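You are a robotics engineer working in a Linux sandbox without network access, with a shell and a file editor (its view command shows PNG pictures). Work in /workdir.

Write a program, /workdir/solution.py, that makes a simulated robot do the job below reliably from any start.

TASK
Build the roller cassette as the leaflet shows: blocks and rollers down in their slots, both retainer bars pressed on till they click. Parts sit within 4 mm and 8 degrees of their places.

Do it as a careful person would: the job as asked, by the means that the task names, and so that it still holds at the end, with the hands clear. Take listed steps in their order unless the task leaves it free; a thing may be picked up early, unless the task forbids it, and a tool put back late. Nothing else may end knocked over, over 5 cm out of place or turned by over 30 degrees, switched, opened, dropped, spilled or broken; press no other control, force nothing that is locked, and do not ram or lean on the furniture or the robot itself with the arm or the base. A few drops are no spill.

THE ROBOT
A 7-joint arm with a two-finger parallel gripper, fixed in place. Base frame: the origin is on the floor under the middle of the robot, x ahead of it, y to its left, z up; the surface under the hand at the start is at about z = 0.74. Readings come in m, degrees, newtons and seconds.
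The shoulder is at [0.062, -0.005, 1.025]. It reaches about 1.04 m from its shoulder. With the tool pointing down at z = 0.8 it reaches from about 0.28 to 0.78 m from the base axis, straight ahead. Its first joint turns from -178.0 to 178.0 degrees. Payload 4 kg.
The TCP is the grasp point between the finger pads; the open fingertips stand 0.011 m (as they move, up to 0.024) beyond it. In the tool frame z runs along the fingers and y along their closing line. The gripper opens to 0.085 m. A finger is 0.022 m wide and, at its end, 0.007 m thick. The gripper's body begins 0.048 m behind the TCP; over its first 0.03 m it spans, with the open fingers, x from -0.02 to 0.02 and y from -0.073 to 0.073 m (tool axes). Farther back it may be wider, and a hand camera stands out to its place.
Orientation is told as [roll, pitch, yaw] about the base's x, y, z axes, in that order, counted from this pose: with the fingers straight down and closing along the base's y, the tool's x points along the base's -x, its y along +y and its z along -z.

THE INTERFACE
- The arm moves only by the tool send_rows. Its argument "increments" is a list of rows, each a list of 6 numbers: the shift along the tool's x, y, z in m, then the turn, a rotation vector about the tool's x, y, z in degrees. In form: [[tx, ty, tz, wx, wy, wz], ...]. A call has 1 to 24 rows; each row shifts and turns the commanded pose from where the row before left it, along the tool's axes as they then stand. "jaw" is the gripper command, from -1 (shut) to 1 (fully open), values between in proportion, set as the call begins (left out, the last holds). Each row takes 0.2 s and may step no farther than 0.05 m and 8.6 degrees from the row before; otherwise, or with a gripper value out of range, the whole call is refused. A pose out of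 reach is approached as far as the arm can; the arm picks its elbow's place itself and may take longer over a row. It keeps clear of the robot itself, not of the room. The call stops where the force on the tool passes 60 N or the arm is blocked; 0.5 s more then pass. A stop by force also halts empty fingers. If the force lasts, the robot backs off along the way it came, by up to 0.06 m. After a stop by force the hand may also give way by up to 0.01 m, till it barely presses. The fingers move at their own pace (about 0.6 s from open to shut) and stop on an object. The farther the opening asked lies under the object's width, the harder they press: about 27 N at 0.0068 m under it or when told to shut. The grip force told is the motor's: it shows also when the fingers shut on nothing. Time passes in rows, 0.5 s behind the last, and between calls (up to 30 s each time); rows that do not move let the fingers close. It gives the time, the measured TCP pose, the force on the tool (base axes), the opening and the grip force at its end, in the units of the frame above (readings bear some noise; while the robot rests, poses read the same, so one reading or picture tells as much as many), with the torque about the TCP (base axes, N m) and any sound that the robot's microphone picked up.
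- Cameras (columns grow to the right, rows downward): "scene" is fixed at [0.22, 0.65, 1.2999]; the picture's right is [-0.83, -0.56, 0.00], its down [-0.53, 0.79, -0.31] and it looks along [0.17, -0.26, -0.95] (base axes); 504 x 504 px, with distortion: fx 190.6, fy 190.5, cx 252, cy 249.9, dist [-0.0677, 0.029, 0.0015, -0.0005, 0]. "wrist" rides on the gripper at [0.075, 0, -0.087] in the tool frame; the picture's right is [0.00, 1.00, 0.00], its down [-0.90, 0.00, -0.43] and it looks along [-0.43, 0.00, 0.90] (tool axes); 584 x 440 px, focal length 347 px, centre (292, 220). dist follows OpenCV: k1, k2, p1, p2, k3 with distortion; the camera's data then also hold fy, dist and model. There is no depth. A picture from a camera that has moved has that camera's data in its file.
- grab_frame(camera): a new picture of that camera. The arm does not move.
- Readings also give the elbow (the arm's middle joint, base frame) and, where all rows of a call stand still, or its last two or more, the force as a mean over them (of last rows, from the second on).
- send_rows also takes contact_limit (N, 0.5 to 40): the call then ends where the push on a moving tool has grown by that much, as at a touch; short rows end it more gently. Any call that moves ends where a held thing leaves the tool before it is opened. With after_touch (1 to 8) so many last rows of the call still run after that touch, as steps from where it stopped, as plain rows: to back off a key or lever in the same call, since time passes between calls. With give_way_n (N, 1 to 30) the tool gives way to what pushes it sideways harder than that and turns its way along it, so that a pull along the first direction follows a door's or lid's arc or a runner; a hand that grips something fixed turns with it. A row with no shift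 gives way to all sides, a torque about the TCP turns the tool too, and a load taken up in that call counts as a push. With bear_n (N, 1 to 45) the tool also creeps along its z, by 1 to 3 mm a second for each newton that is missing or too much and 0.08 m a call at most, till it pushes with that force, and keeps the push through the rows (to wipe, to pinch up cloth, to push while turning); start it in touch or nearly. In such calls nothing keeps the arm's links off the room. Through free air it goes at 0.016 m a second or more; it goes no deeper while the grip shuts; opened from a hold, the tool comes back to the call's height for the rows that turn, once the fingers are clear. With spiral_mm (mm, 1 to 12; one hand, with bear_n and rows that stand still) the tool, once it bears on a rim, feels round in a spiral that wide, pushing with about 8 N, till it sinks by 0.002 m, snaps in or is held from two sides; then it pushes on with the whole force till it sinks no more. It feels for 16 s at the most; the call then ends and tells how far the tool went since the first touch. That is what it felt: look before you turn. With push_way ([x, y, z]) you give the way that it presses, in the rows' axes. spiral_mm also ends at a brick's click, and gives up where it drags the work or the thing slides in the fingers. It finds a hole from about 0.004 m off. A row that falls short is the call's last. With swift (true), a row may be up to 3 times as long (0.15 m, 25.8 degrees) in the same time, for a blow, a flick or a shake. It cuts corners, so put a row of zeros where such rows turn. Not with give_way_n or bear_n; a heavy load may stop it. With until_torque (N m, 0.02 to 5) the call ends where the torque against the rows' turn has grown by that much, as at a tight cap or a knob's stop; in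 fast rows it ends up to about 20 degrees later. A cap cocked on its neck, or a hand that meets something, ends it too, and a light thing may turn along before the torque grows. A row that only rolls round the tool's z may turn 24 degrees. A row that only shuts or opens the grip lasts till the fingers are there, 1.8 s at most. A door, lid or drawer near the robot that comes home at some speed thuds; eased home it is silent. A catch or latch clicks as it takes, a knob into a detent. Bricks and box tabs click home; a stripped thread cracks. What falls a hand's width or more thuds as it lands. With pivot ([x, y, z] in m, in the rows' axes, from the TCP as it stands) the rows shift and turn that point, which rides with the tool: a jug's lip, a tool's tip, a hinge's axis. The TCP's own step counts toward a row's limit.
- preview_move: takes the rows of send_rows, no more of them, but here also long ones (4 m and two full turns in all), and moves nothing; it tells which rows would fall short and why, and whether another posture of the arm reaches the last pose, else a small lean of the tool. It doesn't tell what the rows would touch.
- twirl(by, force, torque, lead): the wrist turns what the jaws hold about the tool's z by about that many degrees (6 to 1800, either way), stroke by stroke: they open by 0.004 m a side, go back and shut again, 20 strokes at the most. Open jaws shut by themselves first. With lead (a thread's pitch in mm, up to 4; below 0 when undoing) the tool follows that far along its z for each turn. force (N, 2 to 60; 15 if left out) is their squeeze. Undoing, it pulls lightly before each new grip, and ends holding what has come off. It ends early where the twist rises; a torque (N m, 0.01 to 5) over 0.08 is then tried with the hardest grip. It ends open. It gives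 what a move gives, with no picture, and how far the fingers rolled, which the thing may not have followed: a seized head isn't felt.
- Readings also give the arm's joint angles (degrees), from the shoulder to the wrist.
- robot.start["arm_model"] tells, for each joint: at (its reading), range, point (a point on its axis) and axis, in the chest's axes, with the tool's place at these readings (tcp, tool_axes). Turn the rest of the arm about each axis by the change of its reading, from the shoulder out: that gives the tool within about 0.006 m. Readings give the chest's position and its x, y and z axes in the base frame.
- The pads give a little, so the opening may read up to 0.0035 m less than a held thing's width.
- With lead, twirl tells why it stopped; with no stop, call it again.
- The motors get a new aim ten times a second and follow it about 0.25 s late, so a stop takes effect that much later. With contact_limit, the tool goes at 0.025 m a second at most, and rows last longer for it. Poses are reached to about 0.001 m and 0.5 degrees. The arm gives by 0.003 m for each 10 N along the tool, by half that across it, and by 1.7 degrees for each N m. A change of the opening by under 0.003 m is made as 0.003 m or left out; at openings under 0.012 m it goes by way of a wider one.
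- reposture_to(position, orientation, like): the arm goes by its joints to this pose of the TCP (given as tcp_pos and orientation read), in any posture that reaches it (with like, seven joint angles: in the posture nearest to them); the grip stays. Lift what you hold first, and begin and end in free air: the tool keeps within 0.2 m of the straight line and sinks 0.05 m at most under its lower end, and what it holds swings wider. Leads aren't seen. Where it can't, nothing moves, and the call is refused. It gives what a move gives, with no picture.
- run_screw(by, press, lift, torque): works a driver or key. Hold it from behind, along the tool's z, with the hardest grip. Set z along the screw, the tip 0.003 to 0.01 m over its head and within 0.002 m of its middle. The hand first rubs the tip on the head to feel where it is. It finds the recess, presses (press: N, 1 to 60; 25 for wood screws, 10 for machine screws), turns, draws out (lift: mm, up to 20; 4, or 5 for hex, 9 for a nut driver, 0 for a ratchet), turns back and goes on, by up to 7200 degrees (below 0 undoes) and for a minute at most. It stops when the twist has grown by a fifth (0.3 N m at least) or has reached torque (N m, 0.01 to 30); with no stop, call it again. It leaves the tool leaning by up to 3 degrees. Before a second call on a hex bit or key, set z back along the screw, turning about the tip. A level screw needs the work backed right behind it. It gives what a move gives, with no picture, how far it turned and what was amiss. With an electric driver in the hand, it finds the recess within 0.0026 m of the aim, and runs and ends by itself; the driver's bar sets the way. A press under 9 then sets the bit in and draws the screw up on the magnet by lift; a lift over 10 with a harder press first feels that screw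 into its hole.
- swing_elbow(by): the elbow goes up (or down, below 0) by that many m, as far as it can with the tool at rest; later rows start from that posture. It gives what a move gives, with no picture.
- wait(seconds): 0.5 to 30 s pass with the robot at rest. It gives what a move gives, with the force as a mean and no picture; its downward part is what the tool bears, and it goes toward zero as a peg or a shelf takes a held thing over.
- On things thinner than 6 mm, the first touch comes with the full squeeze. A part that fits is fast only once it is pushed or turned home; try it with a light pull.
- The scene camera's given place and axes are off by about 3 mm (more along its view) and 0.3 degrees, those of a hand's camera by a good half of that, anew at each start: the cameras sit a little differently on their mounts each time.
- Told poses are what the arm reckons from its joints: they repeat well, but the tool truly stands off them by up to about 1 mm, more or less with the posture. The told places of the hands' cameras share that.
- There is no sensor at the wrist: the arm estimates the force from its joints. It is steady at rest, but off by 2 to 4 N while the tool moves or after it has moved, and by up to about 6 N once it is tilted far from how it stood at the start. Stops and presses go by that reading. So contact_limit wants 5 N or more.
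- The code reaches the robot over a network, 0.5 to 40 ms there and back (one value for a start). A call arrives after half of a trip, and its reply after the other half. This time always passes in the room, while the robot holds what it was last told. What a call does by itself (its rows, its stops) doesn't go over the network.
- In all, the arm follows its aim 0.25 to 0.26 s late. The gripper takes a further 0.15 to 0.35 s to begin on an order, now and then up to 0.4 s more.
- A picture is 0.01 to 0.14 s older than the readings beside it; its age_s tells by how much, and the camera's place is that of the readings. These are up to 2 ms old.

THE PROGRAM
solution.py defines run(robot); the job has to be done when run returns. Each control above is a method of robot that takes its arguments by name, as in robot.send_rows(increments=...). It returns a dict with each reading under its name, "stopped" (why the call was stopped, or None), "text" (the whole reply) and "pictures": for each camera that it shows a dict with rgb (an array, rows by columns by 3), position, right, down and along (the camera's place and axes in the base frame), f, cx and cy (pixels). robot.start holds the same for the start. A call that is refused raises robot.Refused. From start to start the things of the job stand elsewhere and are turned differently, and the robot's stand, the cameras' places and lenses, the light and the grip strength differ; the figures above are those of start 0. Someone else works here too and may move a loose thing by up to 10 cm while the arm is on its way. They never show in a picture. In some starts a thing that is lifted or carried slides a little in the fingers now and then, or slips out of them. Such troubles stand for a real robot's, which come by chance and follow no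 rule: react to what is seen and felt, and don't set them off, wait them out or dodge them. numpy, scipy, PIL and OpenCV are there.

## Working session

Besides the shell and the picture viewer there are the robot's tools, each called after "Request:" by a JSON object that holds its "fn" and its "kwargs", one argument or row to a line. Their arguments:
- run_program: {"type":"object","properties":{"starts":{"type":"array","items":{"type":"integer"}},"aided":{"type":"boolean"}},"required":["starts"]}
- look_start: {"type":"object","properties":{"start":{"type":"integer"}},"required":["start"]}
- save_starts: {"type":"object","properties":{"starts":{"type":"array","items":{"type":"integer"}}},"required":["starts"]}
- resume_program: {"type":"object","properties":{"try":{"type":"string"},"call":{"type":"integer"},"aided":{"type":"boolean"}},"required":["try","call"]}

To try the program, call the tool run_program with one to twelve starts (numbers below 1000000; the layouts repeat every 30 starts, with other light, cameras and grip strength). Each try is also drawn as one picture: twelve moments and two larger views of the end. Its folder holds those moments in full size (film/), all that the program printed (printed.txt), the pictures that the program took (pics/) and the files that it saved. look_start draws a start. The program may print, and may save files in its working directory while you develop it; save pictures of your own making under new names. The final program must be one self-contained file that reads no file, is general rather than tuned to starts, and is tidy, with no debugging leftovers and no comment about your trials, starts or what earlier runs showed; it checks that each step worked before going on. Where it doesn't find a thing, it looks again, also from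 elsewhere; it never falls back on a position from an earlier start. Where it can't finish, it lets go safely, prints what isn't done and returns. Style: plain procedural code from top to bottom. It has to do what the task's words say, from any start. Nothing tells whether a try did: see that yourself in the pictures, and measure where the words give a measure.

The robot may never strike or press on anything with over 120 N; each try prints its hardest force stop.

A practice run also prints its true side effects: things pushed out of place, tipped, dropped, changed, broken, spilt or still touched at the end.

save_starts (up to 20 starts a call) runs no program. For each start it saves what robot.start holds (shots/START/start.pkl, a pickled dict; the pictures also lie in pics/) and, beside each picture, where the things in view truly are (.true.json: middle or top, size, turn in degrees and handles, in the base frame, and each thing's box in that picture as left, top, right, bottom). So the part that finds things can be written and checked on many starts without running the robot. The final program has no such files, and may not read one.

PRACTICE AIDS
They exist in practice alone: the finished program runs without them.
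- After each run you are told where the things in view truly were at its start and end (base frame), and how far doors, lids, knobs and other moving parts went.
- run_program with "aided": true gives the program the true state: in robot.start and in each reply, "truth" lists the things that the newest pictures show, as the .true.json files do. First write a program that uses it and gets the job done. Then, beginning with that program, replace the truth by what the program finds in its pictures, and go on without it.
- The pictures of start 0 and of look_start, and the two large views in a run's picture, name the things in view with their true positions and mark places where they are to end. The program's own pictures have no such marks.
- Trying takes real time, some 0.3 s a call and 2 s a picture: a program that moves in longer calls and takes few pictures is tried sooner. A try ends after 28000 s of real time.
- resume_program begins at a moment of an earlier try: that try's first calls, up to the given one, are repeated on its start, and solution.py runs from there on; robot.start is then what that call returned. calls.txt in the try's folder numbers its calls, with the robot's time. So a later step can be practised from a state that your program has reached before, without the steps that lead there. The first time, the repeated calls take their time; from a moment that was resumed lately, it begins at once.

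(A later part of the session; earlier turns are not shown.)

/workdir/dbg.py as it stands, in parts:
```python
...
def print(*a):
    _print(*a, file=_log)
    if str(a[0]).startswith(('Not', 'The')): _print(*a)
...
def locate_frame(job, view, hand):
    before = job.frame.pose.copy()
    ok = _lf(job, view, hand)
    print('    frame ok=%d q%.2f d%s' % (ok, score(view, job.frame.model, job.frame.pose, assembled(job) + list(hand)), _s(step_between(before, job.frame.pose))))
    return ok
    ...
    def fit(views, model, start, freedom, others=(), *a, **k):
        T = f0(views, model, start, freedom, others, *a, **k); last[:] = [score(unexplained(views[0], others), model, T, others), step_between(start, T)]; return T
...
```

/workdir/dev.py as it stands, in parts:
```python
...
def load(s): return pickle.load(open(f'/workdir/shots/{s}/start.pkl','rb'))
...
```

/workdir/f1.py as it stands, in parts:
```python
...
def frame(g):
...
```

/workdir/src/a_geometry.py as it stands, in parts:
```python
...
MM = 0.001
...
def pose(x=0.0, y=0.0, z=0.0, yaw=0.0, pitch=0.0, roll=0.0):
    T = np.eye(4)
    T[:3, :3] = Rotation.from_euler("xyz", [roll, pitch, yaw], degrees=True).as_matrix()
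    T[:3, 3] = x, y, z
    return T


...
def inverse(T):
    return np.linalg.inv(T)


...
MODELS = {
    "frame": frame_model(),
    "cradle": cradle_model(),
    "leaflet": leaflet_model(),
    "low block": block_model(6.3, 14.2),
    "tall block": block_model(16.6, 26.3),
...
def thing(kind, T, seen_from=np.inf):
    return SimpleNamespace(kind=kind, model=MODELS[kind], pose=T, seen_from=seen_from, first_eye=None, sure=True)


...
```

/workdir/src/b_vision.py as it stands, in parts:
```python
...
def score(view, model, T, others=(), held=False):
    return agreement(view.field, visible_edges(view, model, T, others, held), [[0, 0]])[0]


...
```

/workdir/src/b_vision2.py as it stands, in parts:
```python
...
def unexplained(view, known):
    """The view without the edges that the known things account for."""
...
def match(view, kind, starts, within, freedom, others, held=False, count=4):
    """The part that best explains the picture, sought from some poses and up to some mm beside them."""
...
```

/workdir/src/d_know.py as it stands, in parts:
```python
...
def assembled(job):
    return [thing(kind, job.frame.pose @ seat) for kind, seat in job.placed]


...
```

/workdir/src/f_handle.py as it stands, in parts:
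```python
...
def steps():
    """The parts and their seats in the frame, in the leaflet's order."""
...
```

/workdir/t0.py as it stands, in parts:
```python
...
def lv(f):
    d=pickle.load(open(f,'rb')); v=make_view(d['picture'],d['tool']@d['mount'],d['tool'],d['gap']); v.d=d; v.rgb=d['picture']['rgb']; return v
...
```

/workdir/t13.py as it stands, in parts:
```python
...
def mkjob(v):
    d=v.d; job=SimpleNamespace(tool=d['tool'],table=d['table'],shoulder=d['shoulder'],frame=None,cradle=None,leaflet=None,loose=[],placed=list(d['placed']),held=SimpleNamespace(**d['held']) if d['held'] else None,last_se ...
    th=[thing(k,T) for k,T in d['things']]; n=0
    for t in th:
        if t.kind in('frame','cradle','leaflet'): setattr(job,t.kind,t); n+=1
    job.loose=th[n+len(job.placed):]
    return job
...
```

```bash
cd /workdir && cat src/d_know.py src/e_plan.py
```

```text
# ---------------------------------------------------------------- keeping track of things

# Where the table is looked over from: how far round from the cradle the hand stands, and how its camera faces.
SWEEPS = ([(18, -90), (-7, -90), (-32, -90), (-57, -90), (-57, -50), (-42, -60), (-20, -50)],
          [(-57, 90), (-35, 90), (-13, 90), (9, 90), (31, 90)])


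def assembled(job):
    return [thing(kind, job.frame.pose @ seat) for kind, seat in job.placed]


def in_hand(job):
    return [thing(job.held.kind, job.tool @ job.held.offset)] if job.held else []


def all_things(job, but=None):
    things = [job.frame, job.cradle, job.leaflet] + assembled(job) + job.loose
    return [item for item in things if item is not None and item is not but]


def parts_of(job, kind):
    """The loose parts of a kind that have been seen from two places, the nearest to the frame first."""
    parts = [part for part in job.loose if part.kind == kind and part.sure]
    return sorted(parts, key=lambda part: apart(part.pose, job.frame.pose))


def glimpses(job, kind):
    """Where parts of a kind seemed to lie, seen from one place only."""
    return [middle_of(part)[:2] for part in job.loose if part.kind == kind and not part.sure]


def forget(job, part):
    job.loose = [other for other in job.loose if other is not part]
    if part.sure:
        job.last_seen.append(part)


def lies_over(part, item):
    return (abs(apply(inverse(item.pose), middle_of(part))[:2]) < item.model.high[:2]).all()


def mark_ground(job):
    sure = [item for item in [job.frame, job.cradle] + job.loose if item.sure]
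    job.ground = ConvexHull(np.concatenate([corners_of(item)[:, :2] for item in sure]))


def off_ground(job, points):
    """How far points lie outside the area where things stood at first. Beyond it may be an edge or a wall."""
    return (np.asarray(points)[..., :2] @ job.ground.equations[:, :2].T + job.ground.equations[:, 2]).max(-1)


def ground_spots(job, step, margin):
    ranges = [np.arange(low - 0.2, high + 0.2, step) for low, high in zip(job.ground.min_bound, job.ground.max_bound)]
    spots = np.array(list(product(*ranges)))
    return spots[off_ground(job, spots) < margin]


def shown_share(view, item, others=()):
    """How much of a thing's edges the view shows, of those that face the camera."""
    middle = middle_of(item) - view.camera[:3, 3]
    aimed = altered(view, free=np.ones_like(view.free), f=view.f / 3,
                    camera=turned(view.camera, rotation_onto(view.camera[:3, 2], middle), view.camera[:3, 3]))
    whole = len(visible_edges(aimed, item.model, item.pose).points)
    return len(visible_edges(view, item.model, item.pose, others).points) / max(whole, 1)


def find_large(job, views, kind, middle, within, yaws, others=(), cargo=()):
    """The frame, cradle or leaflet that best explains some views, along with the parts (kind, place) that it holds."""
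    options = []
    for T, yaw in product(seek_large(views, SIGNATURES[kind], job.table, middle, within, yaws), (-2, 0, 2)):
        best = sorted(views, key=lambda view: -visible_edges(view, MODELS[kind], T).weights.sum())[:2]
        T = fit(best, MODELS[kind], T @ pose(yaw=yaw), ON_TABLE, others, spans=(6, 5, 4, 3, 2, 1.5, 1.5))
        item = thing(kind, pose(*T[:2, 3], job.table, heading(T[:3, 0])))
        group = [item] + [thing(name, item.pose @ place) for name, place in cargo]
        item.evidence = sum(evidence(view, member, [*others, *(other for other in group if other is not member)])
                            for view, member in product(best, group))
        options.append(item)
    item = max(options, key=lambda option: option.evidence)
    return item if item.evidence > 10 else None


def review_large(job, views):
    """Follows the frame or the cradle, with what lies in it, if the views show that it has been moved."""
    for item in (job.frame, job.cradle):
        others = all_things(job, item) + in_hand(job)
        view = max(views, key=lambda view: shown_share(view, item, others))
        if shown_share(view, item, others) > 0.3 and score(view, item.model, item.pose, others) < 0.25:
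            carried = [part for part in job.loose + assembled(job) if lies_over(part, item)]
            cargo = [(part.kind, inverse(item.pose) @ part.pose) for part in carried]
            yaws = heading(item.pose[:3, 0]) + np.arange(-60, 60, 2)
            if found := find_large(job, views, item.kind, item.pose[:2, 3], 0.15, yaws, in_hand(job), cargo):
                for member in carried + [item]:
                    member.pose = found.pose @ inverse(item.pose) @ member.pose


def shine(views, roller):
    """How bright a roller's body gets in some views, against the pictures as a whole."""
    points = apply(roller.pose, MM * np.array(list(product(range(-45, 46, 5), range(-7, 8, 2), [0]))))
    shades = []
    for view in views:
        pixels = project(view, points)
        greens = sample(view.image, pixels[None])[0, unmasked(view.free, pixels), 1]
        shades += list(greens / np.median(view.image[..., 1]))
    return np.percentile(shades or [0], 80)


def cradle_rollers(job, views):
    """The rollers in the cradle: the thick roll in the end seat, and of the rest the darker two are rubber."""
    rollers = [thing(kind, job.cradle.pose @ place) for kind, place in FULL_CRADLE]
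    by_shade = sorted(rollers[:4], key=lambda roller: shine(views, roller))
    kinds = ["rubber roller"] * 2 + ["metal roller"] * 2 + ["adhesive roll"]
    return [thing(kind, roller.pose, seen_from=0.25) for kind, roller in zip(kinds, by_shade + rollers[4:])]


def review_parts(job, view):
    """Corrects the loose parts that a view shows, and forgets those that it should show and doesn't."""
    eye = view.camera[:3, 3]
    for part in list(job.loose):
        others = all_things(job, part) + in_hand(job)
        distance = norm(middle_of(part) - eye)
        if distance > 0.62 or shown_share(view, part, others) < 0.6:
            continue
        roller = family(part.kind) == "roller"
        yaws = (0, -10, 10) if family(part.kind) == "block" else (0, -2, 2, -4, 4)
        seen = match_lying(crisp(view) if roller else view, part, yaws, others)
        if seen.quality > (0.25 if roller else 0.38):
            part.sure = part.sure or norm(eye - part.first_eye) > 0.1
            if distance < max(part.seen_from, 0.25):
                part.pose, part.seen_from = seen.pose, distance
        elif distance < min(max(1.2 * part.seen_from, 0.3), 0.5):
            forget(job, part)


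def stands_free(job, part):
    """Tells whether a part's middle lies clear of all the known things."""
    return clearance(middle_of(part)[None], all_things(job)) > (0.002 if part.sure else 0.008)


def note_parts(job, view):
    """Brings the list of loose parts up to date with a view."""
    review_parts(job, view)
    for part in standing_parts(view, job.table, all_things(job) + in_hand(job)):
        part.sure, part.first_eye = False, view.camera[:3, 3]
        part.seen_from = norm(middle_of(part) - part.first_eye)
        if stands_free(job, part):
            job.loose.append(part)


def survey(job):
    """Finds the frame, the cradle, the leaflet and the loose parts."""
    picture = job.robot.start["pictures"]["scene"]
    scene = make_view(picture, camera_pose(picture))
    cradle = seek_large([scene], SIGNATURES["cradle"], job.table, job.shoulder, 0.85, np.arange(0, 360, 2))[0]
    first, views = bearing(job, cradle), []
    middle = station(job, first - 20, 0.5, 0, 0)[:2, 3]
    for sweep in SWEEPS:
        for offset, facing in sweep:
            travel(job, station(job, first + offset, 0.56, 0.33, facing), jaw=1)
            views.append(look(job))
        job.frame = find_large(job, views, "frame", middle, 0.45, np.arange(0, 180, 2))
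        job.cradle = find_large(job, views, "cradle", middle, 0.5, np.arange(0, 360, 2), cargo=FULL_CRADLE)
        if job.frame and job.cradle:
            break
    else:
        raise Unfinished("the frame or the cradle was not found")
    direction = bearing(job, job.frame.pose)
    for offset in (0, -25, 25):
        job.leaflet = find_large(job, views, "leaflet", station(job, direction, 0.8, 0, 0)[:2, 3], 0.3,
                                 direction - 90 + np.arange(-50, 50, 1.5))
        if job.leaflet:
            break
        travel(job, station(job, direction + offset, 0.5, 0.33, -45))
        views.append(look(job))
    job.loose = cradle_rollers(job, views)
    for view in views:
        note_parts(job, view)
    for view in views:
        review_parts(job, view)
    mark_ground(job)
    for kind, wanted in (("low block", 4), ("tall block", 4), ("retainer bar", 2)):
        if len(parts_of(job, kind)) < wanted:
            search(job, kind, wanted)
            mark_ground(job)


def look_round(job, spot, height):
    """Two views of a spot from opposite sides. The hand stays over the known ground and off the leaflet."""
    centre = job.frame.pose[:2, 3]
    way = np.linspace(spot, centre, 40)
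    above = pose(*way[np.argmax(off_ground(job, way) < -0.03)])
    distance = min(radius(job, above), 0.6)
    aside = spot - station(job, bearing(job, above), distance, 0, 0)[:2, 3]
    turn = 90 if norm(aside) < 0.05 else np.clip((heading(aside) - bearing(job, above) + 90) % 180, 25, 155)
    views = []
    for facing in sorted((turn - 180, turn), key=lambda facing: abs(wrap(facing + 180) - twist(job, job.tool))):
        T = within_reach(job, station(job, bearing(job, above), distance, height + 0.4 * min(norm(aside), 0.25), facing))
        while clearance(apply(T, hand_points(0.085)), all_things(job)) < 0.015:
            T = drawn_in(job, pose(z=0.01) @ T, 0.01)
        travel(job, T, **({} if job.held else {"jaw": 1}))
        views.append(look(job))
    review_large(job, views)
    return views


def note_fallen(job, views, kind, wanted):
    """Adds parts of a kind that two views show, however and on whatever they lie. Tells where more might be."""
    doubtful = []
    for part in fallen_parts(views, kind, job.table, all_things(job)):
        if family(kind) == "roller":
            part.pose = unrolled(part.pose)
            if (shine(views, part) < 0.55) != (kind == "rubber roller"):
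                continue
        if not stands_free(job, part) or len(parts_of(job, kind)) >= wanted:
            continue
        if part.quality > 0.3 and part.evidence > 55 or part.quality > 0.25 and part.evidence > 100:
            part.seen_from = norm(middle_of(part) - views[0].camera[:3, 3])
            job.loose.append(part)
        else:
            doubtful.append(middle_of(part)[:2])
    return doubtful


def search(job, kind, wanted):
    """Looks for missing parts of a kind: closely where one was last seen or glimpsed, else all over the table."""
    likely = [middle_of(part)[:2] for part in reversed(job.last_seen) if part.kind == kind] + glimpses(job, kind)
    job.last_seen = [part for part in job.last_seen if part.kind != kind]
    near, checked = likely[0] if likely else job.tool[:2, 3], []
    others = sorted(ground_spots(job, 0.19, 0.16), key=lambda spot: norm(spot - near))
    while likely or others:
        checked += likely[:1]
        views = look_round(job, likely.pop(0), 0.17) if likely else look_round(job, others.pop(0), 0.22)
        for view in views:
            review_parts(job, view)
        doubtful = note_fallen(job, views, kind, wanted) if len(parts_of(job, kind)) < wanted else []
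        for view in views:
            note_parts(job, view)
        if len(parts_of(job, kind)) >= wanted:
            return
        for spots in (glimpses(job, kind), doubtful):
            likely += [spot for spot in spots if all(norm(spot - other) > 0.04 for other in checked + likely)][:1]
    raise Unfinished(f"a {kind} was not found")


def locate_frame(job, view, others):
    """Fits the frame anew. Tells whether it still stands about where it did."""
    others, model = assembled(job) + others, job.frame.model
    tries = [fit([view], model, job.frame.pose, (5, 5, 0.01, 0.01, 0.01, 3), others, spans=spans)
             for spans in ((8, 6, 4, 3, 2, 1.5, 1.5), (3, 2, 1.5, 1.5))]
    T = max(tries, key=lambda T: score(view, model, T, others))
    if score(view, model, T, others) < 0.25:
        return False
    job.frame.pose = pose(*T[:2, 3], job.table, heading(T[:3, 0]))
    return True


def measure_hold(job, view):
    """Fits the held part between the fingers, where it may have slid or swung. Tells how well it was seen."""
    held = job.held
    part = thing(held.kind, job.tool @ held.first_offset)
    fingers = SimpleNamespace(pose=job.tool, model=solid_model(finger_slabs(held.width)))
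    along_tool = abs(held.offset[:3, :3].T)
    freedom = np.r_[along_tool @ [0.4, 0.4, 0.6], along_tool @ [0.4, 1, 0.6]]

    def slid(sinks, swings, sides=(0,)):
        swung = [turned(part.pose, swing * job.tool[:3, 1], middle_of(part)) for swing in swings]
        return [pose(*(job.tool[:3, 0] * side - [0, 0, sink]) * MM) @ T for sink, side, T in product(sinks, sides, swung)]

    # The camera judges distance poorly, so a change of place is believed only where it explains the picture better.
    swings = range(-42, 43, 7) if family(part.kind) == "block" else range(-6, 7, 3)
    guesses = [([part.pose, job.tool @ held.offset], 0), (slid(range(-4, 23), swings), 0.04),
               (slid(range(-2, 21, 2), swings, np.arange(-12, 13, 1.5)), 0.08)]
    if family(part.kind) == "block":
        guesses.append((slid((0, 4, 8, 12), range(50, 311, 10), range(-12, 13, 2)), 0.14))
    seen, merit = None, -np.inf
    for starts, doubt in guesses:
        if merit + doubt < 0.72:
            option = match(view, part.kind, starts, 0, freedom, [fingers], True)
            if option.quality - doubt > merit:
                seen, merit = option, option.quality - doubt
    held.offset = inverse(job.tool) @ seen.pose
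    return seen.quality


# ---------------------------------------------------------------- planning grips

# The hand's body, its camera and the wrist, in the tool's axes.
HAND = [slab((-40, 40), (-45, 45), (-200, -66)), slab((40, 110), (-30, 30), (-130, -75)),
        slab((-50, 50), (-50, 50), (-370, -200))]
FINGER_PLAY = 0.006
HOVER = 0.065


def surface_points(corners, spacing=0.005):
    counts = [int(norm(corners[k] - corners[0]) / spacing) + 2 for k in (1, 3, 4)]
    grid = np.array(list(product(*(np.linspace(0, 1, count) for count in counts))))
    u, v, w = grid[((grid == 0) | (grid == 1)).any(1)].T
    weights = np.array([(1 - u) * (1 - v), u * (1 - v), u * v, (1 - u) * v])
    return np.r_[weights * (1 - w), weights * w].T @ corners


@cache
def hand_points(gap):
    return np.concatenate([surface_points(corners) for corners in finger_slabs(gap) + [PALM]]
                          + [surface_points(corners, 0.008) for corners in HAND])


def is_upright(part):
    return family(part.kind) == "roller" or part.pose[2, 2] > 0.75


def grips(part, pitches, rolls=(0,), yaws=(0,), shifts=(0,), play=FINGER_PLAY):
    """The ways to close the fingers across a part, with the tool leaning, askew and some mm off its middle."""
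    roller = family(part.kind) == "roller"
    size, middle = part.model.high - part.model.low, (part.model.high + part.model.low) / 2
    level = [axis for axis in range(3) if axis != abs(part.pose[2, :3]).argmax()]
    return [SimpleNamespace(axis=axis, side=side, pitch=pitch, roll=roll, yaw=yaw, width=size[axis],
                            opening=size[axis] + 2 * play + 0.35 * MM * abs(yaw),
                            point=middle + shift * MM * np.eye(3)[along], depth=0.010 if roller else 0.007,
                            cost=abs(pitch) + abs(roll) * (0.5 if roller else 3) + 2 * abs(yaw) + 3 * abs(shift))
            for (axis, along), side, pitch, roll, yaw, shift
            in product((level, level[::-1]), SIDES, pitches, rolls, yaws, shifts) if size[axis] < 0.05]


def pick_pose(job, part, grip):
    """Where the tool takes a part: the pads' ends round its middle, as low as what it lies on allows."""
    closing, up = grip.side * part.pose[:3, grip.axis], top_axis(part.pose)
    T = pose(*apply(part.pose, grip.point))
    T[:3, :3] = np.c_[np.cross(closing, up), closing, up]
    T = T @ pose(yaw=grip.yaw, roll=grip.roll) @ pose(pitch=grip.pitch) @ DOWN
    T = T @ pose(z=grip.depth - fingertip(grip.width))
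    fingers = np.concatenate(finger_slabs(grip.width) + finger_slabs(grip.opening))
    floor = job.table if family(part.kind) == "roller" else max(job.table, corners_of(part)[:, 2].min())
    return pose(z=max(0, floor + 0.0023 - apply(T, fingers)[:, 2].min())) @ T


def hold(part, grip, pick):
    """The part as the tool holds it, once it lies flat against the pads and midway between them."""
    flat = turned(part.pose, rotation_onto(grip.side * part.pose[:3, grip.axis], pick[:3, 1]), middle_of(part))
    offset = inverse(pick) @ flat
    offset[1, 3] -= middle_of(thing(part.kind, offset))[1]
    return SimpleNamespace(kind=part.kind, width=grip.width, offset=offset, first_offset=offset)


def awkwardness(job, T):
    """What a tool pose costs for nearing a joint's stop or leaving the known ground; infinite where it won't do."""
    swivel, bend, turn = wrist_angles(job, T)
    tip, camera, wrist = off_ground(job, apply(T, [[0, 0, 0], [0.11, 0, -0.1], [0, 0, -WRIST]]))
    overhang = max(0, max(camera, wrist + 0.05) - max(tip, 0))
    if swivel > 100 or not 10 < bend < 108 or abs(turn) > 160 or overhang > 0.125:
        return np.inf
    if stretch(job, pose(z=0.012) @ T) > ARM_REACH + MM:
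        return np.inf
    return 0.1 * max(0, abs(turn) - 100) + 40 * overhang


def pick_cost(job, part, grip):
    """How awkward a grip is to take, and more so where it has failed before."""
    pick = pick_pose(job, part, grip)
    hover = pick @ pose(z=-HOVER)
    if stretch(job, hover) > ARM_REACH + 2 * MM or wrist_angles(job, hover)[1] > 110:
        return np.inf
    failures = sum(apart(pick, T) < 0.015 and norm(step_between(pick, T)[3:]) < 10 for T in job.failed_picks)
    return awkwardness(job, pick) + 60 * failures


def room_to_pick(job, part, grip):
    pick, points = pick_pose(job, part, grip), hand_points(grip.opening)
    if apply(pick, np.concatenate(HAND))[:, 2].min() < job.table + 0.008:
        return 0
    hover = pick @ pose(z=-HOVER)
    return min(clearance(apply(T, points), all_things(job, part))
               for T in (pick, pick @ pose(z=-HOVER / 2), hover, pose(z=0.04) @ hover))


def best_plan(options, room):
    """The cheapest option, counting a lack of room as a cost too."""
    best, least = None, np.inf
    for option in sorted(options, key=lambda option: option.cost):
        if option.cost >= least:
            break
        space = room(option)
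        cost = option.cost + 3 * max(0, 7 - space / MM)
        if space > 1.5 * MM and cost < least:
            best, least = option, cost
    return best


def plan_for_seat(job, part, seat):
    """A grip that takes an upright part where it lies and fits it into its seat, if there is one."""
    roller, options = family(part.kind) == "roller", []
    for grip in grips(part, range(-24, 25, 3) if roller else (-6, -3, 0, 3, 6), range(-24, 25, 4) if roller else (0,)):
        pick, to_pick = pick_pose(job, part, grip), pick_cost(job, part, grip)
        if grip.axis != int(roller) or to_pick == np.inf:
            continue
        for half_turn in (0, 180):
            goal = seat @ pose(yaw=half_turn)
            T = job.frame.pose @ goal @ inverse(hold(part, grip, pick).offset)
            reachable = leaned(job, pose(z=0.024) @ T)
            cost = grip.cost + to_pick + awkwardness(job, pose(z=-0.012) @ reachable)
            cost += 3 * angle_between(T[:3, 2], reachable[:3, 2]) + 0.01 * abs(twist(job, T) - twist(job, pick))
            options.append(SimpleNamespace(part=part, grip=grip, seat=goal, tool=T, cost=cost))

    def room(option):
        points = apply(option.tool, hand_points(option.grip.width + 0.005))
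        at_seat = clearance(points, all_things(job, part))
        return min(at_seat + 2 * MM, room_to_pick(job, part, option.grip)) if at_seat > 0 else 0

    return best_plan(options, room)


def laid_down(job, part):
    """The part as it comes to rest on the table."""
    T = unrolled(part.pose) if family(part.kind) == "roller" else part.pose
    T = turned(T, rotation_onto(top_axis(T), [0, 0, 1]), middle_of(part))
    return thing(part.kind, pose(z=job.table - corners_of(thing(part.kind, T))[:, 2].min()) @ T)


def tipping_plans(job, part):
    """The grips with which a fallen part is tipped about the fingers' closing line toward upright."""
    tips = [(grip, tip) for pitch, tip in ((-35, 90), (55, -90), (-35, 70), (35, -70))
            for grip in grips(part, [pitch])]
    if family(part.kind) == "bar":
        # A bar on its side is taken by the ends of its rib, and tipped till it drops onto its base.
        tips = [(altered(grip, axis=1, width=0.0492, opening=0.0612, point=[0, 0, 0.0235]), 58)
                for grip in grips(part, [0])]
    plans = []
    for grip, tip in tips:
        flat = laid_down(job, part).pose
        rest = turned(flat, tip * grip.side * flat[:3, grip.axis], flat[:3, 3])
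        cost = 90 - abs(tip) + pick_cost(job, part, grip)
        if rest[2, 2] > flat[2, 2] + 0.5 and cost < np.inf:
            plans.append(SimpleNamespace(part=part, grip=grip, seat=None, rest=rest, cost=cost))
    return plans


def free_spots(job, part, count=8):
    """Open places on the known ground within easy reach, each with a cost for how near other things stand."""
    spots = ground_spots(job, 0.01, -0.02)
    spots = spots[abs(norm(spots - job.shoulder[:2]) - 0.51) < 0.15]
    space = np.full(len(spots), 0.09)
    for item in all_things(job, part):
        corners = corners_of(item)
        outline = ConvexHull(corners[:, :2]).equations
        tallness = min(corners[:, 2].max() - job.table, 0.09)
        space = np.minimum(space, (spots @ outline[:, :2].T + outline[:, 2]).max(1) - 0.6 * tallness)
    costs = 20 * norm(spots - part.pose[:2, 3]) - 1000 * space
    chosen = []
    for index in np.argsort(costs):
        if len(chosen) < count and all(norm(spots[index] - spot) > 0.05 for spot, _ in chosen):
            chosen.append((spots[index], costs[index]))
    return chosen


def put_pose(job, part, held, rest, anyhow=False):
    """Where the tool sets a held part down, resting as told; unless anyhow, so that it can be taken on from there."""
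    box = apply(held.offset, surface_points(slab(*zip(part.model.low / MM, part.model.high / MM))))
    points, options = np.r_[hand_points(held.width + 2 * FINGER_PLAY), box], []
    for (spot, cost), yaw in product(free_spots(job, part), range(0, 360, 15)):
        T = pose(yaw=yaw) @ rest
        T = pose(*spot - middle_of(thing(part.kind, T))[:2]) @ T @ inverse(held.offset)
        T = pose(z=job.table - apply(T, points)[:, 2].min()) @ T
        cost += awkwardness(job, T) + 0.02 * abs(twist(job, T) - twist(job, job.tool))
        options.append(SimpleNamespace(tool=T, cost=cost))

    def room(option):
        laid = laid_down(job, thing(part.kind, option.tool @ held.offset))
        space = min(clearance(apply(T, points), all_things(job, part)) for T in (option.tool, pose(z=0.04) @ option.tool))
        if anyhow:
            return space - 0.005
        if space < 0.008 or apply(option.tool, box)[:, 2].min() > job.table + 0.008:
            return 0
        elsewhere = altered(job, loose=[other for other in job.loose if other is not part])
        onward = is_upright(laid) or any(room_to_pick(elsewhere, laid, plan.grip) > 0.004
                                         for plan in tipping_plans(job, laid))
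        return space - 0.005 if onward else 0

    best = best_plan(options, room)
    return None if best is None else best.tool


def plan_for_table(job, part):
    """A grip that brings a part to an open place within easy reach, tipping it toward upright if it has fallen."""
    options = [] if is_upright(part) else tipping_plans(job, part)
    if family(part.kind) == "roller":
        ways = grips(part, range(-24, 25, 12), range(-40, 41, 8), shifts=(0, -18, 18), play=0.003)
        ways += [altered(grip, opening=grip.width + 0.002, depth=0.005, cost=grip.cost + 60) for grip in ways]
    else:
        askew = (0, -20, 20) if family(part.kind) == "block" else (0,)
        ways = grips(part, range(-30, 31, 10), range(-16, 17, 8), askew, (0, -6, 6), play=0.003)
    for grip in ways:
        cost = 200 + grip.cost + pick_cost(job, part, grip)
        options.append(SimpleNamespace(part=part, grip=grip, seat=None, rest=laid_down(job, part).pose, cost=cost))

    def room(option):
        space = room_to_pick(job, part, option.grip)
        held = hold(part, option.grip, pick_pose(job, part, option.grip))
        return space if space > 1.5 * MM and put_pose(job, part, held, option.rest) is not None else 0

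    return best_plan(options, room)


def choose_plan(job, kind, seat):
    """Prefers a part that can go straight into the seat, unless another has fallen into the frame."""
    parts = parts_of(job, kind)
    for group in ([part for part in parts if lies_over(part, job.frame)], parts):
        for part in filter(is_upright, group):
            if plan := plan_for_seat(job, part, seat):
                return plan
        for part in group:
            if plan := plan_for_table(job, part):
                return plan
    return None
```

```bash
cd /workdir && cat dbg.py; cat t0.py t27.py t13.py; cat m3.py; ls runs; ls runs/027_start7 | head -20
```

```text
import pickle as _pickle, time as _time, sys as _sys
_n = [0]; _truth = [None]
_log = open('log.txt', 'w', buffering=1)
_print = print
def print(*a):
    _print(*a, file=_log)
    if str(a[0]).startswith(('Not', 'The')): _print(*a)
def _f(T): return '(%.4f %.4f %.4f y%.1f)' % (*T[:3, 3], heading(T[:3, 0]))
def _v(x, n=1): return '[' + ' '.join('%.*f' % (n, a) for a in x) + ']'
def _s(x): return _v(np.r_[x[:3] * 1e3, x[3:]])
def look(job):
    reply = job.robot.grab_frame(camera="wrist")
    picture = reply["pictures"]["wrist"]
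    _n[0] += 1; _truth[0] = reply.get('truth')
    if isinstance(_truth[0], dict): _truth[0] = _truth[0].get('things')
    tag = _sys._getframe(1).f_code.co_name
    with open('v%03d.pkl' % _n[0], 'wb') as f:
        _pickle.dump(dict(picture=picture, tool=job.tool, mount=job.mount, gap=job.reading["finger_gap"], tag=tag, table=job.table,
            truth=reply.get('truth'), held=vars(job.held) if job.held else None, placed=job.placed, shoulder=job.shoulder,
            frame=job.frame.pose if job.frame else None,
            things=[(t.kind, t.pose) for t in all_things(job)]), f)
    print('  look v%03d %s t=%.0f' % (_n[0], tag, job.reading['time_s']), 'J', _v(job.reading['joint angles'], 0), 'dev%.0f' % (job.reading['joint angles'][0] - bearing(job, job.tool @ pose(z=-WRIST))))
    return make_view(picture, job.tool @ job.mount, job.tool, job.reading["finger_gap"])
_follow = follow
_calls = [0]
def follow(job, poses, **o):
    who = _sys._getframe(1).f_code.co_name
    if INJECT and job.held: _inject(job, who, poses, _sys._getframe(2).f_code.co_name)
    try: ok = _follow(job, poses, **o)
    except Dropped:
        print('    DROPPED in', who, _sys._getframe(2).f_code.co_name, _f(job.tool), 'gap%.1f' % (job.reading['finger_gap'] * 1e3), job.reading.get('heard'), (job.reading['stopped'] or '')[:80]); raise
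    r = job.reading
    snd = {k: v for k, v in r.items() if 'sound' in k or 'hear' in k}
    if not ok or (who in ('lower', 'set_jaw') and _sys._getframe(2).f_code.co_name != 'travel') or any(snd.values()) or norm(r['contact_force']) > 8 or (job.held and abs(r['finger_gap'] - job.held.width) > .003):
        print('    %s ok=%d t=%.1f miss%s F%s gap%.1f %s %s' % (who, ok, r['time_s'], _s(step_between(poses[-1], job.tool)), _v(r['contact_force']), r['finger_gap'] * 1e3, (r['stopped'] or '').replace('the force on the tool changed by as much as was asked; the commanded pose now lies on the row\'s line, as far along as the tool got', 'touch'), snd or ''))
        if 'click' in r['text'] or 'thud' in r['text'] or (not ok and not r['stopped']): print('    TEXT', r['text'].replace('\n', ' | '))
    return ok
_survey = survey
def survey(job):
    _survey(job)
    for t in all_things(job): print('  ', t.kind, _f(t.pose), '%.2f' % t.seen_from)
_take = take
def take(job, part, grip):
    print(' take', part.kind, _f(part.pose), 'up%.1f r%.3f' % (part.pose[2, 2], radius(job, part.pose)), 'ax%d p%d r%d' % (grip.axis, grip.pitch, grip.roll), 'tw%.0f' % twist(job, pick_pose(job, part, grip)))
    ok = _take(job, part, grip)
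    if not ok: print(' TAKE FAILED')
    return ok
_mh = measure_hold
def measure_hold(job, view):
    before = job.held.offset.copy()
    q = _mh(job, view)
    D = job.held.offset @ inverse(before); c = middle_of(thing(job.held.kind, before))
    extra = ''
    if _truth[0]:
        m = middle_of(in_hand(job)[0]); t = min(_truth[0], key=lambda t: norm(np.array(t['centre']) - m))
        extra = 'ERR' + _v(job.tool[:3, :3].T @ (m - t['centre']) * 1e3)
    print('    hold %s q%.2f d%s rot%s %s' % (job.held.kind[:3], q, _v((apply(D, c) - c) * 1e3), _v(Rotation.from_matrix(D[:3, :3]).as_rotvec(degrees=True)), extra))
    return q
_lf = locate_frame
def locate_frame(job, view, hand):
    before = job.frame.pose.copy()
    ok = _lf(job, view, hand)
    print('    frame ok=%d q%.2f d%s' % (ok, score(view, job.frame.model, job.frame.pose, assembled(job) + list(hand)), _s(step_between(before, job.frame.pose))))
    return ok
_release = release
def release(job):
    print('    release at', _s(step_between(job.frame.pose, job.tool @ job.held.offset)))
    _release(job)
_np = note_parts
def note_parts(job, view, *a, **k):
    before = [(p, p.pose.copy()) for p in job.loose]
    _np(job, view, *a, **k)
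    for p, T in before:
        if not any(p is q for q in job.loose): print('    GONE', p.kind, _f(T))
    for q in job.loose:
        if not any(p is q for p, _ in before): print('    NEW', q.kind, _f(q.pose), 'up%.1f q%.2f' % (q.pose[2, 2], getattr(q, 'quality', 0)))
_pd = put_down
def put_down(job, *a):
    print(' put_down'); return _pd(job, *a)
_ins = insert
def insert(job, seat):
    print(' insert', job.held.kind, _f(seat), 'r%.3f' % radius(job, job.frame.pose @ seat))
    ok = _ins(job, seat)
    print(' -> inserted' if ok else ' -> INSERT FAILED')
    return ok
_sits = sits
def sits(job, kind, seat):
    global fit
    f0, last = fit, []
    def fit(views, model, start, freedom, others=(), *a, **k):
        T = f0(views, model, start, freedom, others, *a, **k); last[:] = [score(unexplained(views[0], others), model, T, others), step_between(start, T)]; return T
    try: ok = _sits(job, kind, seat)
    finally: fit = f0
    print('    sits=%d %s q%.2f d%s' % (ok, kind, last[0], _s(last[1])))
    return ok
_search = search
def search(job, kind, wanted):
    print(' SEARCH', kind, wanted, len(parts_of(job, kind)))
    _search(job, kind, wanted)
    print(' SEARCH done')
_nf = note_fallen
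def note_fallen(job, views, kind, wanted):
    before = list(job.loose); t0 = _time.process_time()
    out = _nf(job, views, kind, wanted)
    print('    note_fallen %.1fs' % (_time.process_time() - t0), *[_v(s, 3) for s in out[:2]])
    for q in job.loose:
        if not any(p is q for p in before): print('    FALLEN', q.kind, _f(q.pose), _v(middle_of(q), 4), 'up%.1f q%.2f ev%.0f' % (q.pose[2, 2], q.quality, q.evidence))
    return out
_rp = review_parts
def review_parts(job, view):
    before = list(job.loose)
    _rp(job, view)
    if _sys._getframe(1).f_code.co_name != 'note_parts':
        for p in before:
            if not any(p is q for q in job.loose): print('    GONE', p.kind, _f(p.pose))
_cal = calibrate
def calibrate(view, gap):
    out = _cal(view, gap); print('calibrate q%.2f' % out[1], _s(step_between(inverse(view.tool) @ view.camera, out[0]))); return out
_cp = choose_plan
def choose_plan(job, kind, seat):
    t0 = _time.process_time(); plan = _cp(job, kind, seat)
    print(' plan %.1fs %s' % (_time.process_time() - t0, 'NONE' if plan is None else 'seat' if plan.seat is not None else 'TABLE')); return plan
_rl = review_large
def review_large(job, views):
    before = [t.pose.copy() for t in (job.frame, job.cradle)]
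    _rl(job, views)
    for t, T in zip((job.frame, job.cradle), before):
        if not np.allclose(t.pose, T): print('    LARGE MOVED', t.kind, _s(step_between(T, t.pose)))
_uw = unwind
def unwind(job):
    before = job.reading
    _uw(job)
    if job.reading is not before: print(' UNWIND', _v(before['joint angles'], 0), _v(job.reading['joint angles'], 0), job.reading['text'].replace('\n', ' | '))
_rng = [None]; _dropped = {}
def _inject(job, who, poses, outer):
    if _rng[0] is None: _rng[0] = np.random.default_rng(int(job.robot.start['pictures']['wrist']['rgb'].sum()) % 100000 + SEED)
    rng, kind = _rng[0], job.held.kind
    chance = INJECT.get(kind, 0) * (1 if who == 'travel' else 0.12 if who == 'move' else 0)
    if _dropped.get(kind, 0) >= MOST or rng.random() >= chance: return
    _dropped[kind] = _dropped.get(kind, 0) + 1
    k = int(rng.integers(0, len(poses))) + 1
    near = [i + 1 for i, T in enumerate(poses) if (abs(apply(inverse(job.frame.pose), T[:3, 3])[:2]) < [.135, .085]).all()]
    if near and rng.random() < .25: k = near[int(rng.integers(0, len(near)))]
    for a in range(0, k, 24):
        if not send(job, poses[a:min(k, a + 24)]): return
    print('    INJECT drop', kind, 'in', who, outer, _f(job.tool))
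    send(job, [job.aim], jaw=jaw_for(job.held.width + 0.008)); send(job, [job.aim] * 2)
    send(job, [job.aim], jaw=-1)
    print('    DROPPED (injected)')
    raise Dropped
INJECT = {'low block': .3, 'tall block': .3, 'metal roller': .35, 'rubber roller': .35, 'adhesive roll': .5, 'retainer bar': .6}; SEED = 1; MOST = 2
from dev import *
import time
exec(''.join(open(f).read() for f in sorted(glob.glob('src/*.py'))))
def lv(f):
    d=pickle.load(open(f,'rb')); v=make_view(d['picture'],d['tool']@d['mount'],d['tool'],d['gap']); v.d=d; v.rgb=d['picture']['rgb']; return v
def draw(v,things,s=2,held=False,others=(),gam=.7):
    im=cv2.resize((255*(v.rgb/255)**gam).astype(np.uint8),None,fx=s,fy=s,interpolation=cv2.INTER_CUBIC)
    for t in things:
        for q in visible_edges(v,t.model,t.pose,others,held).pixels: cv2.circle(im,(int((q[0]+.5)*s),int((q[1]+.5)*s)),1,(0,255,255),-1)
    return im
def xy(T): return '(%.4f %.4f %.4f %.1f)'%(*T[:3,3],heading(T[:3,0]))
from t13 import *
import t0
def full(f):
    v=lv(f); job=mkjob(v); 
    v0=lv(f.rsplit('/',1)[0]+'/v005.pkl')
    th=[thing(k,T) for k,T in v0.d['things'] if k!='leaflet']
    job.ground=ConvexHull(np.concatenate([corners_of(i)[:,:2] for i in th])); job.aim=job.tool
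    return v,job
if __name__=='__main__':
    v,job=full('runs/014_start28/v029.pkl')
    part=[p for p in job.loose if p.kind=='low block'][0]; print(part.pose.round(3))
    for pl in tipping_plans(job,part):
        g=pl.grip; held=hold(part,g,pick_pose(job,part,g))
        print(g.axis,g.side,g.pitch,pl.cost,room_to_pick(job,part,g),put_pose(job,part,held,pl.rest) is not None, middle_of(thing(part.kind,held.offset)))
        T=pl.rest@inverse(held.offset)
        box = apply(held.offset, surface_points(slab(*zip(part.model.low / MM, part.model.high / MM))))
        print('   box low',apply(T,box)[:,2].min()-apply(T,hand_points(held.width+.012))[:,2].min(), T[:3,2])
from t0 import *
import sys
# in-hand measure + sits scores on recorded views with the new code
def mkjob(v):
    d=v.d; job=SimpleNamespace(tool=d['tool'],table=d['table'],shoulder=d['shoulder'],frame=None,cradle=None,leaflet=None,loose=[],placed=list(d['placed']),held=SimpleNamespace(**d['held']) if d['held'] else None,last_seen=[],failed_picks=[])
    th=[thing(k,T) for k,T in d['things']]; n=0
    for t in th:
        if t.kind in('frame','cradle','leaflet'): setattr(job,t.kind,t); n+=1
    job.loose=th[n+len(job.placed):]
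    return job
if __name__=='__main__':
  if sys.argv[1]=='hold':
    for f in sorted(glob.glob('runs/011*/v*.pkl')):
        d=pickle.load(open(f,'rb'))
        if d['tag']!='sight' or d['held']['kind']!=sys.argv[2]: continue
        v=lv(f); job=mkjob(v); t0=time.time(); before=job.held.offset.copy()
        q=measure_hold(job,v); m=middle_of(in_hand(job)[0]); T=d['truth']; T=T['things'] if isinstance(T,dict) else T
        t=min(T,key=lambda t:norm(np.array(t['centre'])-m))
        print(f[9:-4],'q%.2f'%q,'err',(job.tool[:3,:3].T@(m-t['centre'])*1e3).round(1),'%.1fs'%(time.time()-t0))
  else:
    for f in sorted(glob.glob('runs/011*/v*.pkl')):
        d=pickle.load(open(f,'rb'))
        if d['tag']!='sits': continue
        v=lv(f); job=mkjob(v); n=len(job.placed); kind,seat=steps()[n]; out=[]
        for kind,seat in [steps()[n]]+[s for s in steps()[n+1:] if s[0]==kind]:
            locate_frame(job,v,[thing(kind,job.frame.pose@seat)])
            others=[job.frame]+assembled(job)
            part=thing(kind,fit([v],MODELS[kind],job.frame.pose@seat,(1,1,2,.3,.3,.5),others))
            out.append('%.2f/%d'%(score(v,part.model,part.pose,others),in_seat(job,part,seat)))
        print(f[9:-4],kind,*out)
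from t0 import *
import sys
# args: run/N[r][z]  (r = raw, z = zoom on fingers)
ims=[]
for a in sys.argv[1:]:
    d,n=a.split('/'); raw='r' in n; z='z' in n; k=int(n.strip('rz'))
    v=lv(f'runs/{d}/v{k:03d}.pkl'); th=[thing(k,T) for k,T in v.d['things']]
    h=v.d['held']
    if z:
        im=draw(v,[] if raw or not h else [thing(h['kind'],v.tool@h['offset'])],s=3,held=True)[3*205:3*205+440,3*292-292:3*292+292].copy()
    else: im=draw(v,[] if raw else th+([thing(h['kind'],v.tool@h['offset'])] if h else []),s=1)
    cv2.putText(im,a+' '+v.d['tag'],(5,20),0,.6,(255,255,255),2); ims.append(im)
if len(ims)==1: save('m',ims[0],2)
else:
    while len(ims)%2: ims.append(ims[0]*0)
    save('m',np.vstack([np.hstack(ims[i:i+2]) for i in range(0,len(ims),2)]))
015_start24
015_start25
015_start26
015_start28
015_start29
015_start5
016_start24
016_start25
016_start26
016_start28
016_start5
016_start6
017_start30
017_start31
017_start32
017_start33
017_start34
017_start35
017_start36
017_start37
017_start38
017_start39
024_start121
024_start133
024_start145
024_start31
024_start33
024_start35
025_start133
025_start40
025_start41
025_start42
025_start43
025_start44
025_start45
025_start46
025_start47
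025_start48
025_start49
025_start50
026_start40
026_start51
026_start52
026_start53
026_start54
026_start55
026_start56
026_start57
026_start58
026_start59
026_start60
026_start61
027_start12
027_start15
027_start18
027_start2
027_start20
027_start3
027_start7
027_start9
calls.txt
film
film.png
log.txt
pics
printed.txt
solution.py
v001.pkl
v002.pkl
v003.pkl
v004.pkl
v005.pkl
v006.pkl
v007.pkl
v008.pkl
v009.pkl
v010.pkl
v011.pkl
v012.pkl
v013.pkl
```

```bash
cd /workdir && grep -n -B12 -A2 "sits=1 tall block q0.1" runs/027_start7/log.txt runs/027_start15/log.txt | cut -c1-200 | head -70; cat runs/02[4-7]*/log.txt | grep "sits=" | awk '{print $1,$2,$3,$4}' | sort | awk '{k=$1" "$2" "$3; n[k]++; if(n[k]<=6) s[k]=s[k]" "$4} END{for(k in n) print k,n[k],s[k]}' | sort
```

```text
runs/027_start7/log.txt-266-    sits=1 tall block q0.20 d[-0.3 -0.7 0.2 0.0 -0.0 -0.1]
runs/027_start7/log.txt-267- plan 0.1s seat
runs/027_start7/log.txt-268- take tall block (0.3715 0.6013 0.7384 y148.1) up1.0 r0.677 ax0 p0 r0 tw-5
runs/027_start7/log.txt-269-  look v057 take t=803 J [60 63 -7 41 7 77 -7] dev-2
runs/027_start7/log.txt-270-    lower ok=1 t=809.9 miss[-0.5 0.2 -0.3 -0.1 -0.3 0.1] F[0.1 -0.9 -2.1] gap30.8  
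runs/027_start7/log.txt-271-    set_jaw ok=1 t=811.0 miss[-0.1 0.1 -0.3 0.2 0.2 0.1] F[0.1 -0.8 -1.8] gap18.7  
runs/027_start7/log.txt-272- insert tall block (0.0850 -0.0210 0.0292 y0.0) r0.531
runs/027_start7/log.txt-273-    INJECT drop tall block in travel line_up (0.3234 0.4607 0.8951 y58.4)
runs/027_start7/log.txt-274-    DROPPED (injected)
runs/027_start7/log.txt-275-    set_jaw ok=1 t=820.3 miss[0.0 -0.0 0.0 -0.0 -0.0 0.4] F[-0.6 -0.3 -2.3] gap24.9  
runs/027_start7/log.txt-276-  look v058 sits t=823 J [55 39 -9 82 7 59 -7] dev-5
runs/027_start7/log.txt-277-    frame ok=1 q0.49 d[0.1 -0.1 0.0 0.0 0.0 0.1]
runs/027_start7/log.txt:278:    sits=1 tall block q0.11 d[0.7 0.1 0.9 -0.0 0.1 -0.2]
runs/027_start7/log.txt-279- plan 0.1s seat
runs/027_start7/log.txt-280- take tall block (0.5539 0.1326 0.7388 y160.0) up1.0 r0.511 ax0 p0 r0 tw55
--
runs/027_start15/log.txt-247-    sits=1 metal roller q0.60 d[0.8 -0.8 1.2 -0.0 -0.0 -0.0]
runs/027_start15/log.txt-248- plan 0.2s seat
runs/027_start15/log.txt-249- take tall block (0.3601 0.2885 0.7396 y45.7) up1.0 r0.416 ax0 p0 r0 tw92
runs/027_start15/log.txt-250-  look v054 take t=767 J [24 34 -29 109 24 43 69] dev-20
runs/027_start15/log.txt-251-    lower ok=1 t=773.8 miss[-0.3 0.0 0.9 0.1 -0.1 0.1] F[0.3 -0.5 0.1] gap30.0  
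runs/027_start15/log.txt-252-    set_jaw ok=1 t=775.0 miss[-0.1 -0.1 0.0 0.1 -0.0 0.0] F[0.3 -0.9 -0.1] gap18.8  
runs/027_start15/log.txt-253- insert tall block (-0.0850 -0.0210 0.0292 y180.0) r0.598
runs/027_start15/log.txt-254-    INJECT drop tall block in travel line_up (0.5471 0.3461 0.8938 y44.8)
runs/027_start15/log.txt-255-    DROPPED (injected)
runs/027_start15/log.txt-256-    set_jaw ok=1 t=786.7 miss[-0.0 0.0 0.0 0.0 -0.0 0.0] F[0.4 -1.4 -0.4] gap24.8  
runs/027_start15/log.txt-257-  look v055 sits t=789 J [32 47 -6 65 5 68 6] dev-3
runs/027_start15/log.txt-258-    frame ok=1 q0.65 d[0.2 0.4 0.0 0.0 0.0 -0.2]
runs/027_start15/log.txt:259:    sits=1 tall block q0.15 d[-0.9 -0.7 -0.5 0.0 -0.1 0.2]
runs/027_start15/log.txt-260- plan 0.1s seat
runs/027_start15/log.txt-261- take tall block (0.5949 0.2920 0.7410 y57.9) up1.0 r0.609 ax0 p0 r0 tw-61
sits=0 rubber roller 9  q-0.02 q0.03 q0.04 q0.05 q0.05 q0.05
sits=0 tall block 1  q0.05
sits=1 adhesive roll 33  q0.63 q0.65 q0.65 q0.66 q0.66 q0.66
sits=1 low block 148  q0.31 q0.32 q0.33 q0.34 q0.35 q0.35
sits=1 metal roller 70  q0.35 q0.38 q0.41 q0.45 q0.46 q0.47
sits=1 retainer bar 63  q0.38 q0.42 q0.44 q0.44 q0.44 q0.45
sits=1 rubber roller 66  q0.13 q0.22 q0.23 q0.26 q0.27 q0.27
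sits=1 tall block 139  q0.11 q0.15 q0.17 q0.18 q0.18 q0.18
```

```bash
cd /workdir && grep -n "sits=1 rubber roller q0.1" runs/02[4-7]*/log.txt; grep -n -B3 "sits=1 tall block q0.1[78]" runs/02[4-7]*/log.txt | grep "look" | cut -c1-60; python m3.py 027_start7/58r 027_start15/55r 027_start7/56r 027_start7/62r
```

```text
runs/027_start7/log.txt:740:    sits=1 rubber roller q0.13 d[0.1 0.9 -1.5 -0.0 -0.0 0.1]
runs/025_start44/log.txt-206-  look v045 sits t=570 J [13 40
runs/025_start46/log.txt-208-  look v044 sits t=505 J [81 27
runs/026_start52/log.txt-191-  look v040 sits t=402 J [53 38
runs/026_start53/log.txt-229-  look v048 sits t=569 J [52 36
runs/026_start57/log.txt-231-  look v050 sits t=541 J [57 37
```

View /workdir/tmp/m.png

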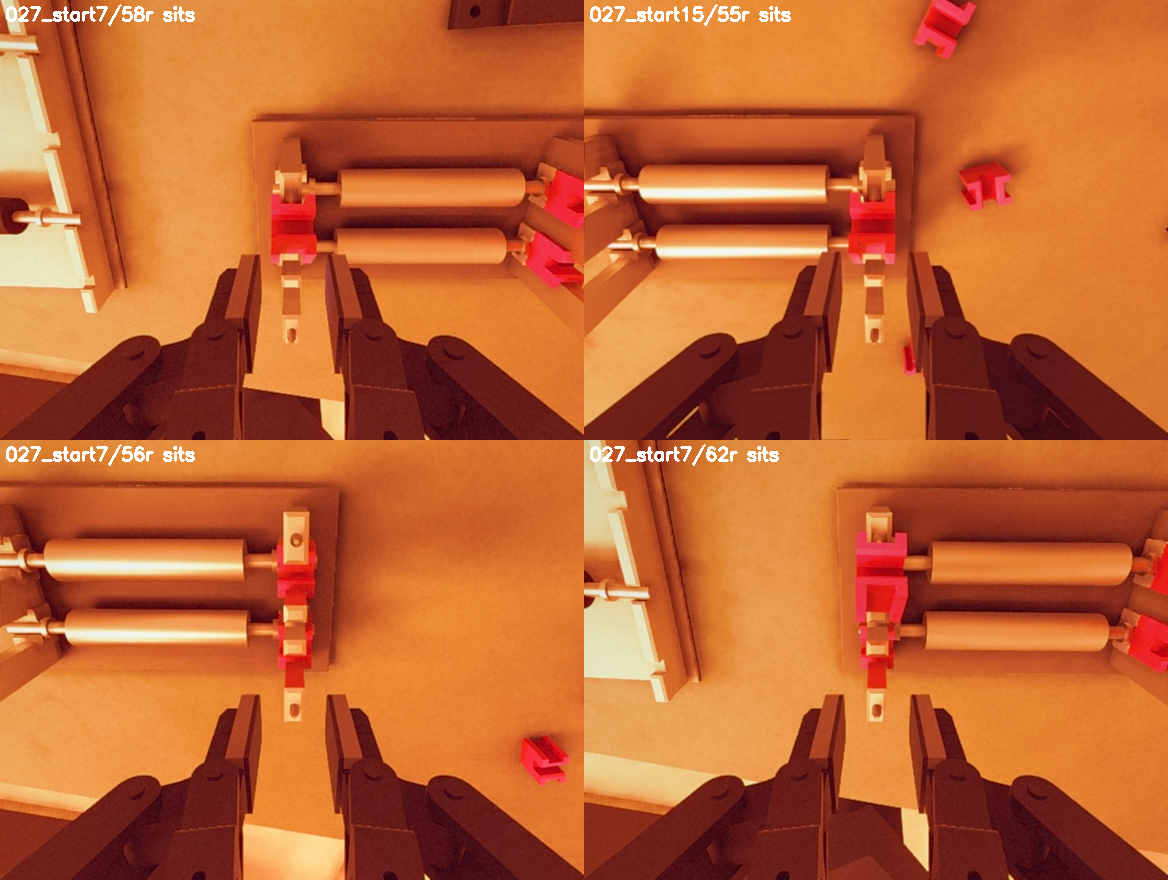

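```bash
cd /workdir && cat > t41.py <<'E'
from t13 import *
from multiprocessing import Pool
def one(f):
    d=pickle.load(open(f,'rb'))
    if d['tag']!='sits': return None
    v=lv(f); job=mkjob(v); n=len(job.placed); kind,seat=steps()[n]
    if 'block' not in kind: return None
    locate_frame(job,v,[thing(kind,job.frame.pose@seat)])
    others=[job.frame]+assembled(job); u=unexplained(v,others); M=MODELS[kind]
    T=fit([v],M,job.frame.pose@seat,(1,1,2,.3,.3,.5),others)
    q=score(u,M,T,others)
    t0=time.time()
    starts=[job.frame.pose@pose(z=r*MM)@seat@pose(z=M.high[2]/2,roll=roll)@pose(z=-M.high[2]/2) for r in range(10,76,2) for roll in range(-30,31,10)]
    p=match(u,kind,starts,3,(1,1,2,3,3,2),others,True)
    rise=(inverse(job.frame.pose)@p.pose)[2,3]-seat[2,3]
    return f[5:-4],kind,q,p.quality,rise*1e3,time.time()-t0
if __name__=='__main__':
    fs=sorted(glob.glob('runs/02[67]*/v*.pkl'))
    R=[r for r in Pool(2).map(one,fs,chunksize=20) if r]
    R.sort(key=lambda r:r[2]-r[3])
    for r in R[:16]: print('%s %s q%.2f alt%.2f rise%.0f %.1fs'%r)
    print(len(R)); print(np.sort([r[3] for r in R])[-8:].round(2))
E
export OMP_NUM_THREADS=1 OPENBLAS_NUM_THREADS=1; time python t41.py | head -30
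```

```text
027_start9/v051 tall block q0.05 alt0.44 rise41 1.0s
027_start15/v055 tall block q0.15 alt0.44 rise45 0.8s
027_start7/v058 tall block q0.11 alt0.37 rise44 1.0s
026_start59/v036 tall block q0.25 alt0.39 rise10 1.1s
026_start59/v040 tall block q0.29 alt0.41 rise13 1.1s
026_start60/v020 low block q0.33 alt0.46 rise12 0.8s
026_start59/v044 tall block q0.28 alt0.39 rise10 1.0s
027_start15/v063 tall block q0.29 alt0.40 rise10 0.9s
026_start60/v046 tall block q0.19 alt0.30 rise11 1.2s
026_start60/v050 tall block q0.21 alt0.31 rise11 1.4s
027_start7/v052 tall block q0.27 alt0.37 rise14 0.7s
027_start15/v065 tall block q0.23 alt0.33 rise11 1.0s
026_start59/v020 low block q0.32 alt0.42 rise9 0.8s
027_start15/v059 tall block q0.25 alt0.33 rise11 1.2s
027_start18/v056 tall block q0.22 alt0.30 rise10 0.8s
026_start40/v036 tall block q0.30 alt0.37 rise11 1.0s
156
[0.48 0.48 0.48 0.48 0.49 0.5  0.5  0.5 ]
real	1m37.655s
user	3m4.783s
sys	0m2.567s
```

```bash
cd /workdir && sed -i 's/range(10,76,2)/range(30,76,2)/' t41.py && export OMP_NUM_THREADS=1 OPENBLAS_NUM_THREADS=1; time python t41.py | head -30
```

```text
027_start9/v051 tall block q0.05 alt0.45 rise41 0.5s
027_start15/v055 tall block q0.15 alt0.44 rise46 0.4s
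027_start7/v058 tall block q0.11 alt0.37 rise45 0.5s
027_start9/v049 tall block q0.26 alt0.26 rise36 0.4s
026_start60/v042 tall block q0.20 alt0.20 rise30 0.7s
027_start7/v056 tall block q0.20 alt0.17 rise35 0.5s
026_start53/v052 tall block q0.25 alt0.22 rise30 0.7s
027_start20/v065 tall block q0.23 alt0.20 rise37 0.5s
026_start54/v041 tall block q0.21 alt0.18 rise59 0.5s
026_start52/v040 tall block q0.18 alt0.15 rise47 0.8s
026_start40/v036 tall block q0.30 alt0.25 rise35 0.9s
026_start40/v044 tall block q0.26 alt0.21 rise30 0.5s
027_start20/v057 tall block q0.23 alt0.18 rise35 0.5s
026_start58/v051 tall block q0.24 alt0.19 rise41 0.7s
026_start55/v039 tall block q0.21 alt0.15 rise68 0.6s
026_start51/v036 tall block q0.20 alt0.15 rise36 0.8s
156
[0.25 0.25 0.25 0.26 0.28 0.37 0.44 0.45]
real	1m3.989s
user	2m1.635s
sys	0m1.888s
```

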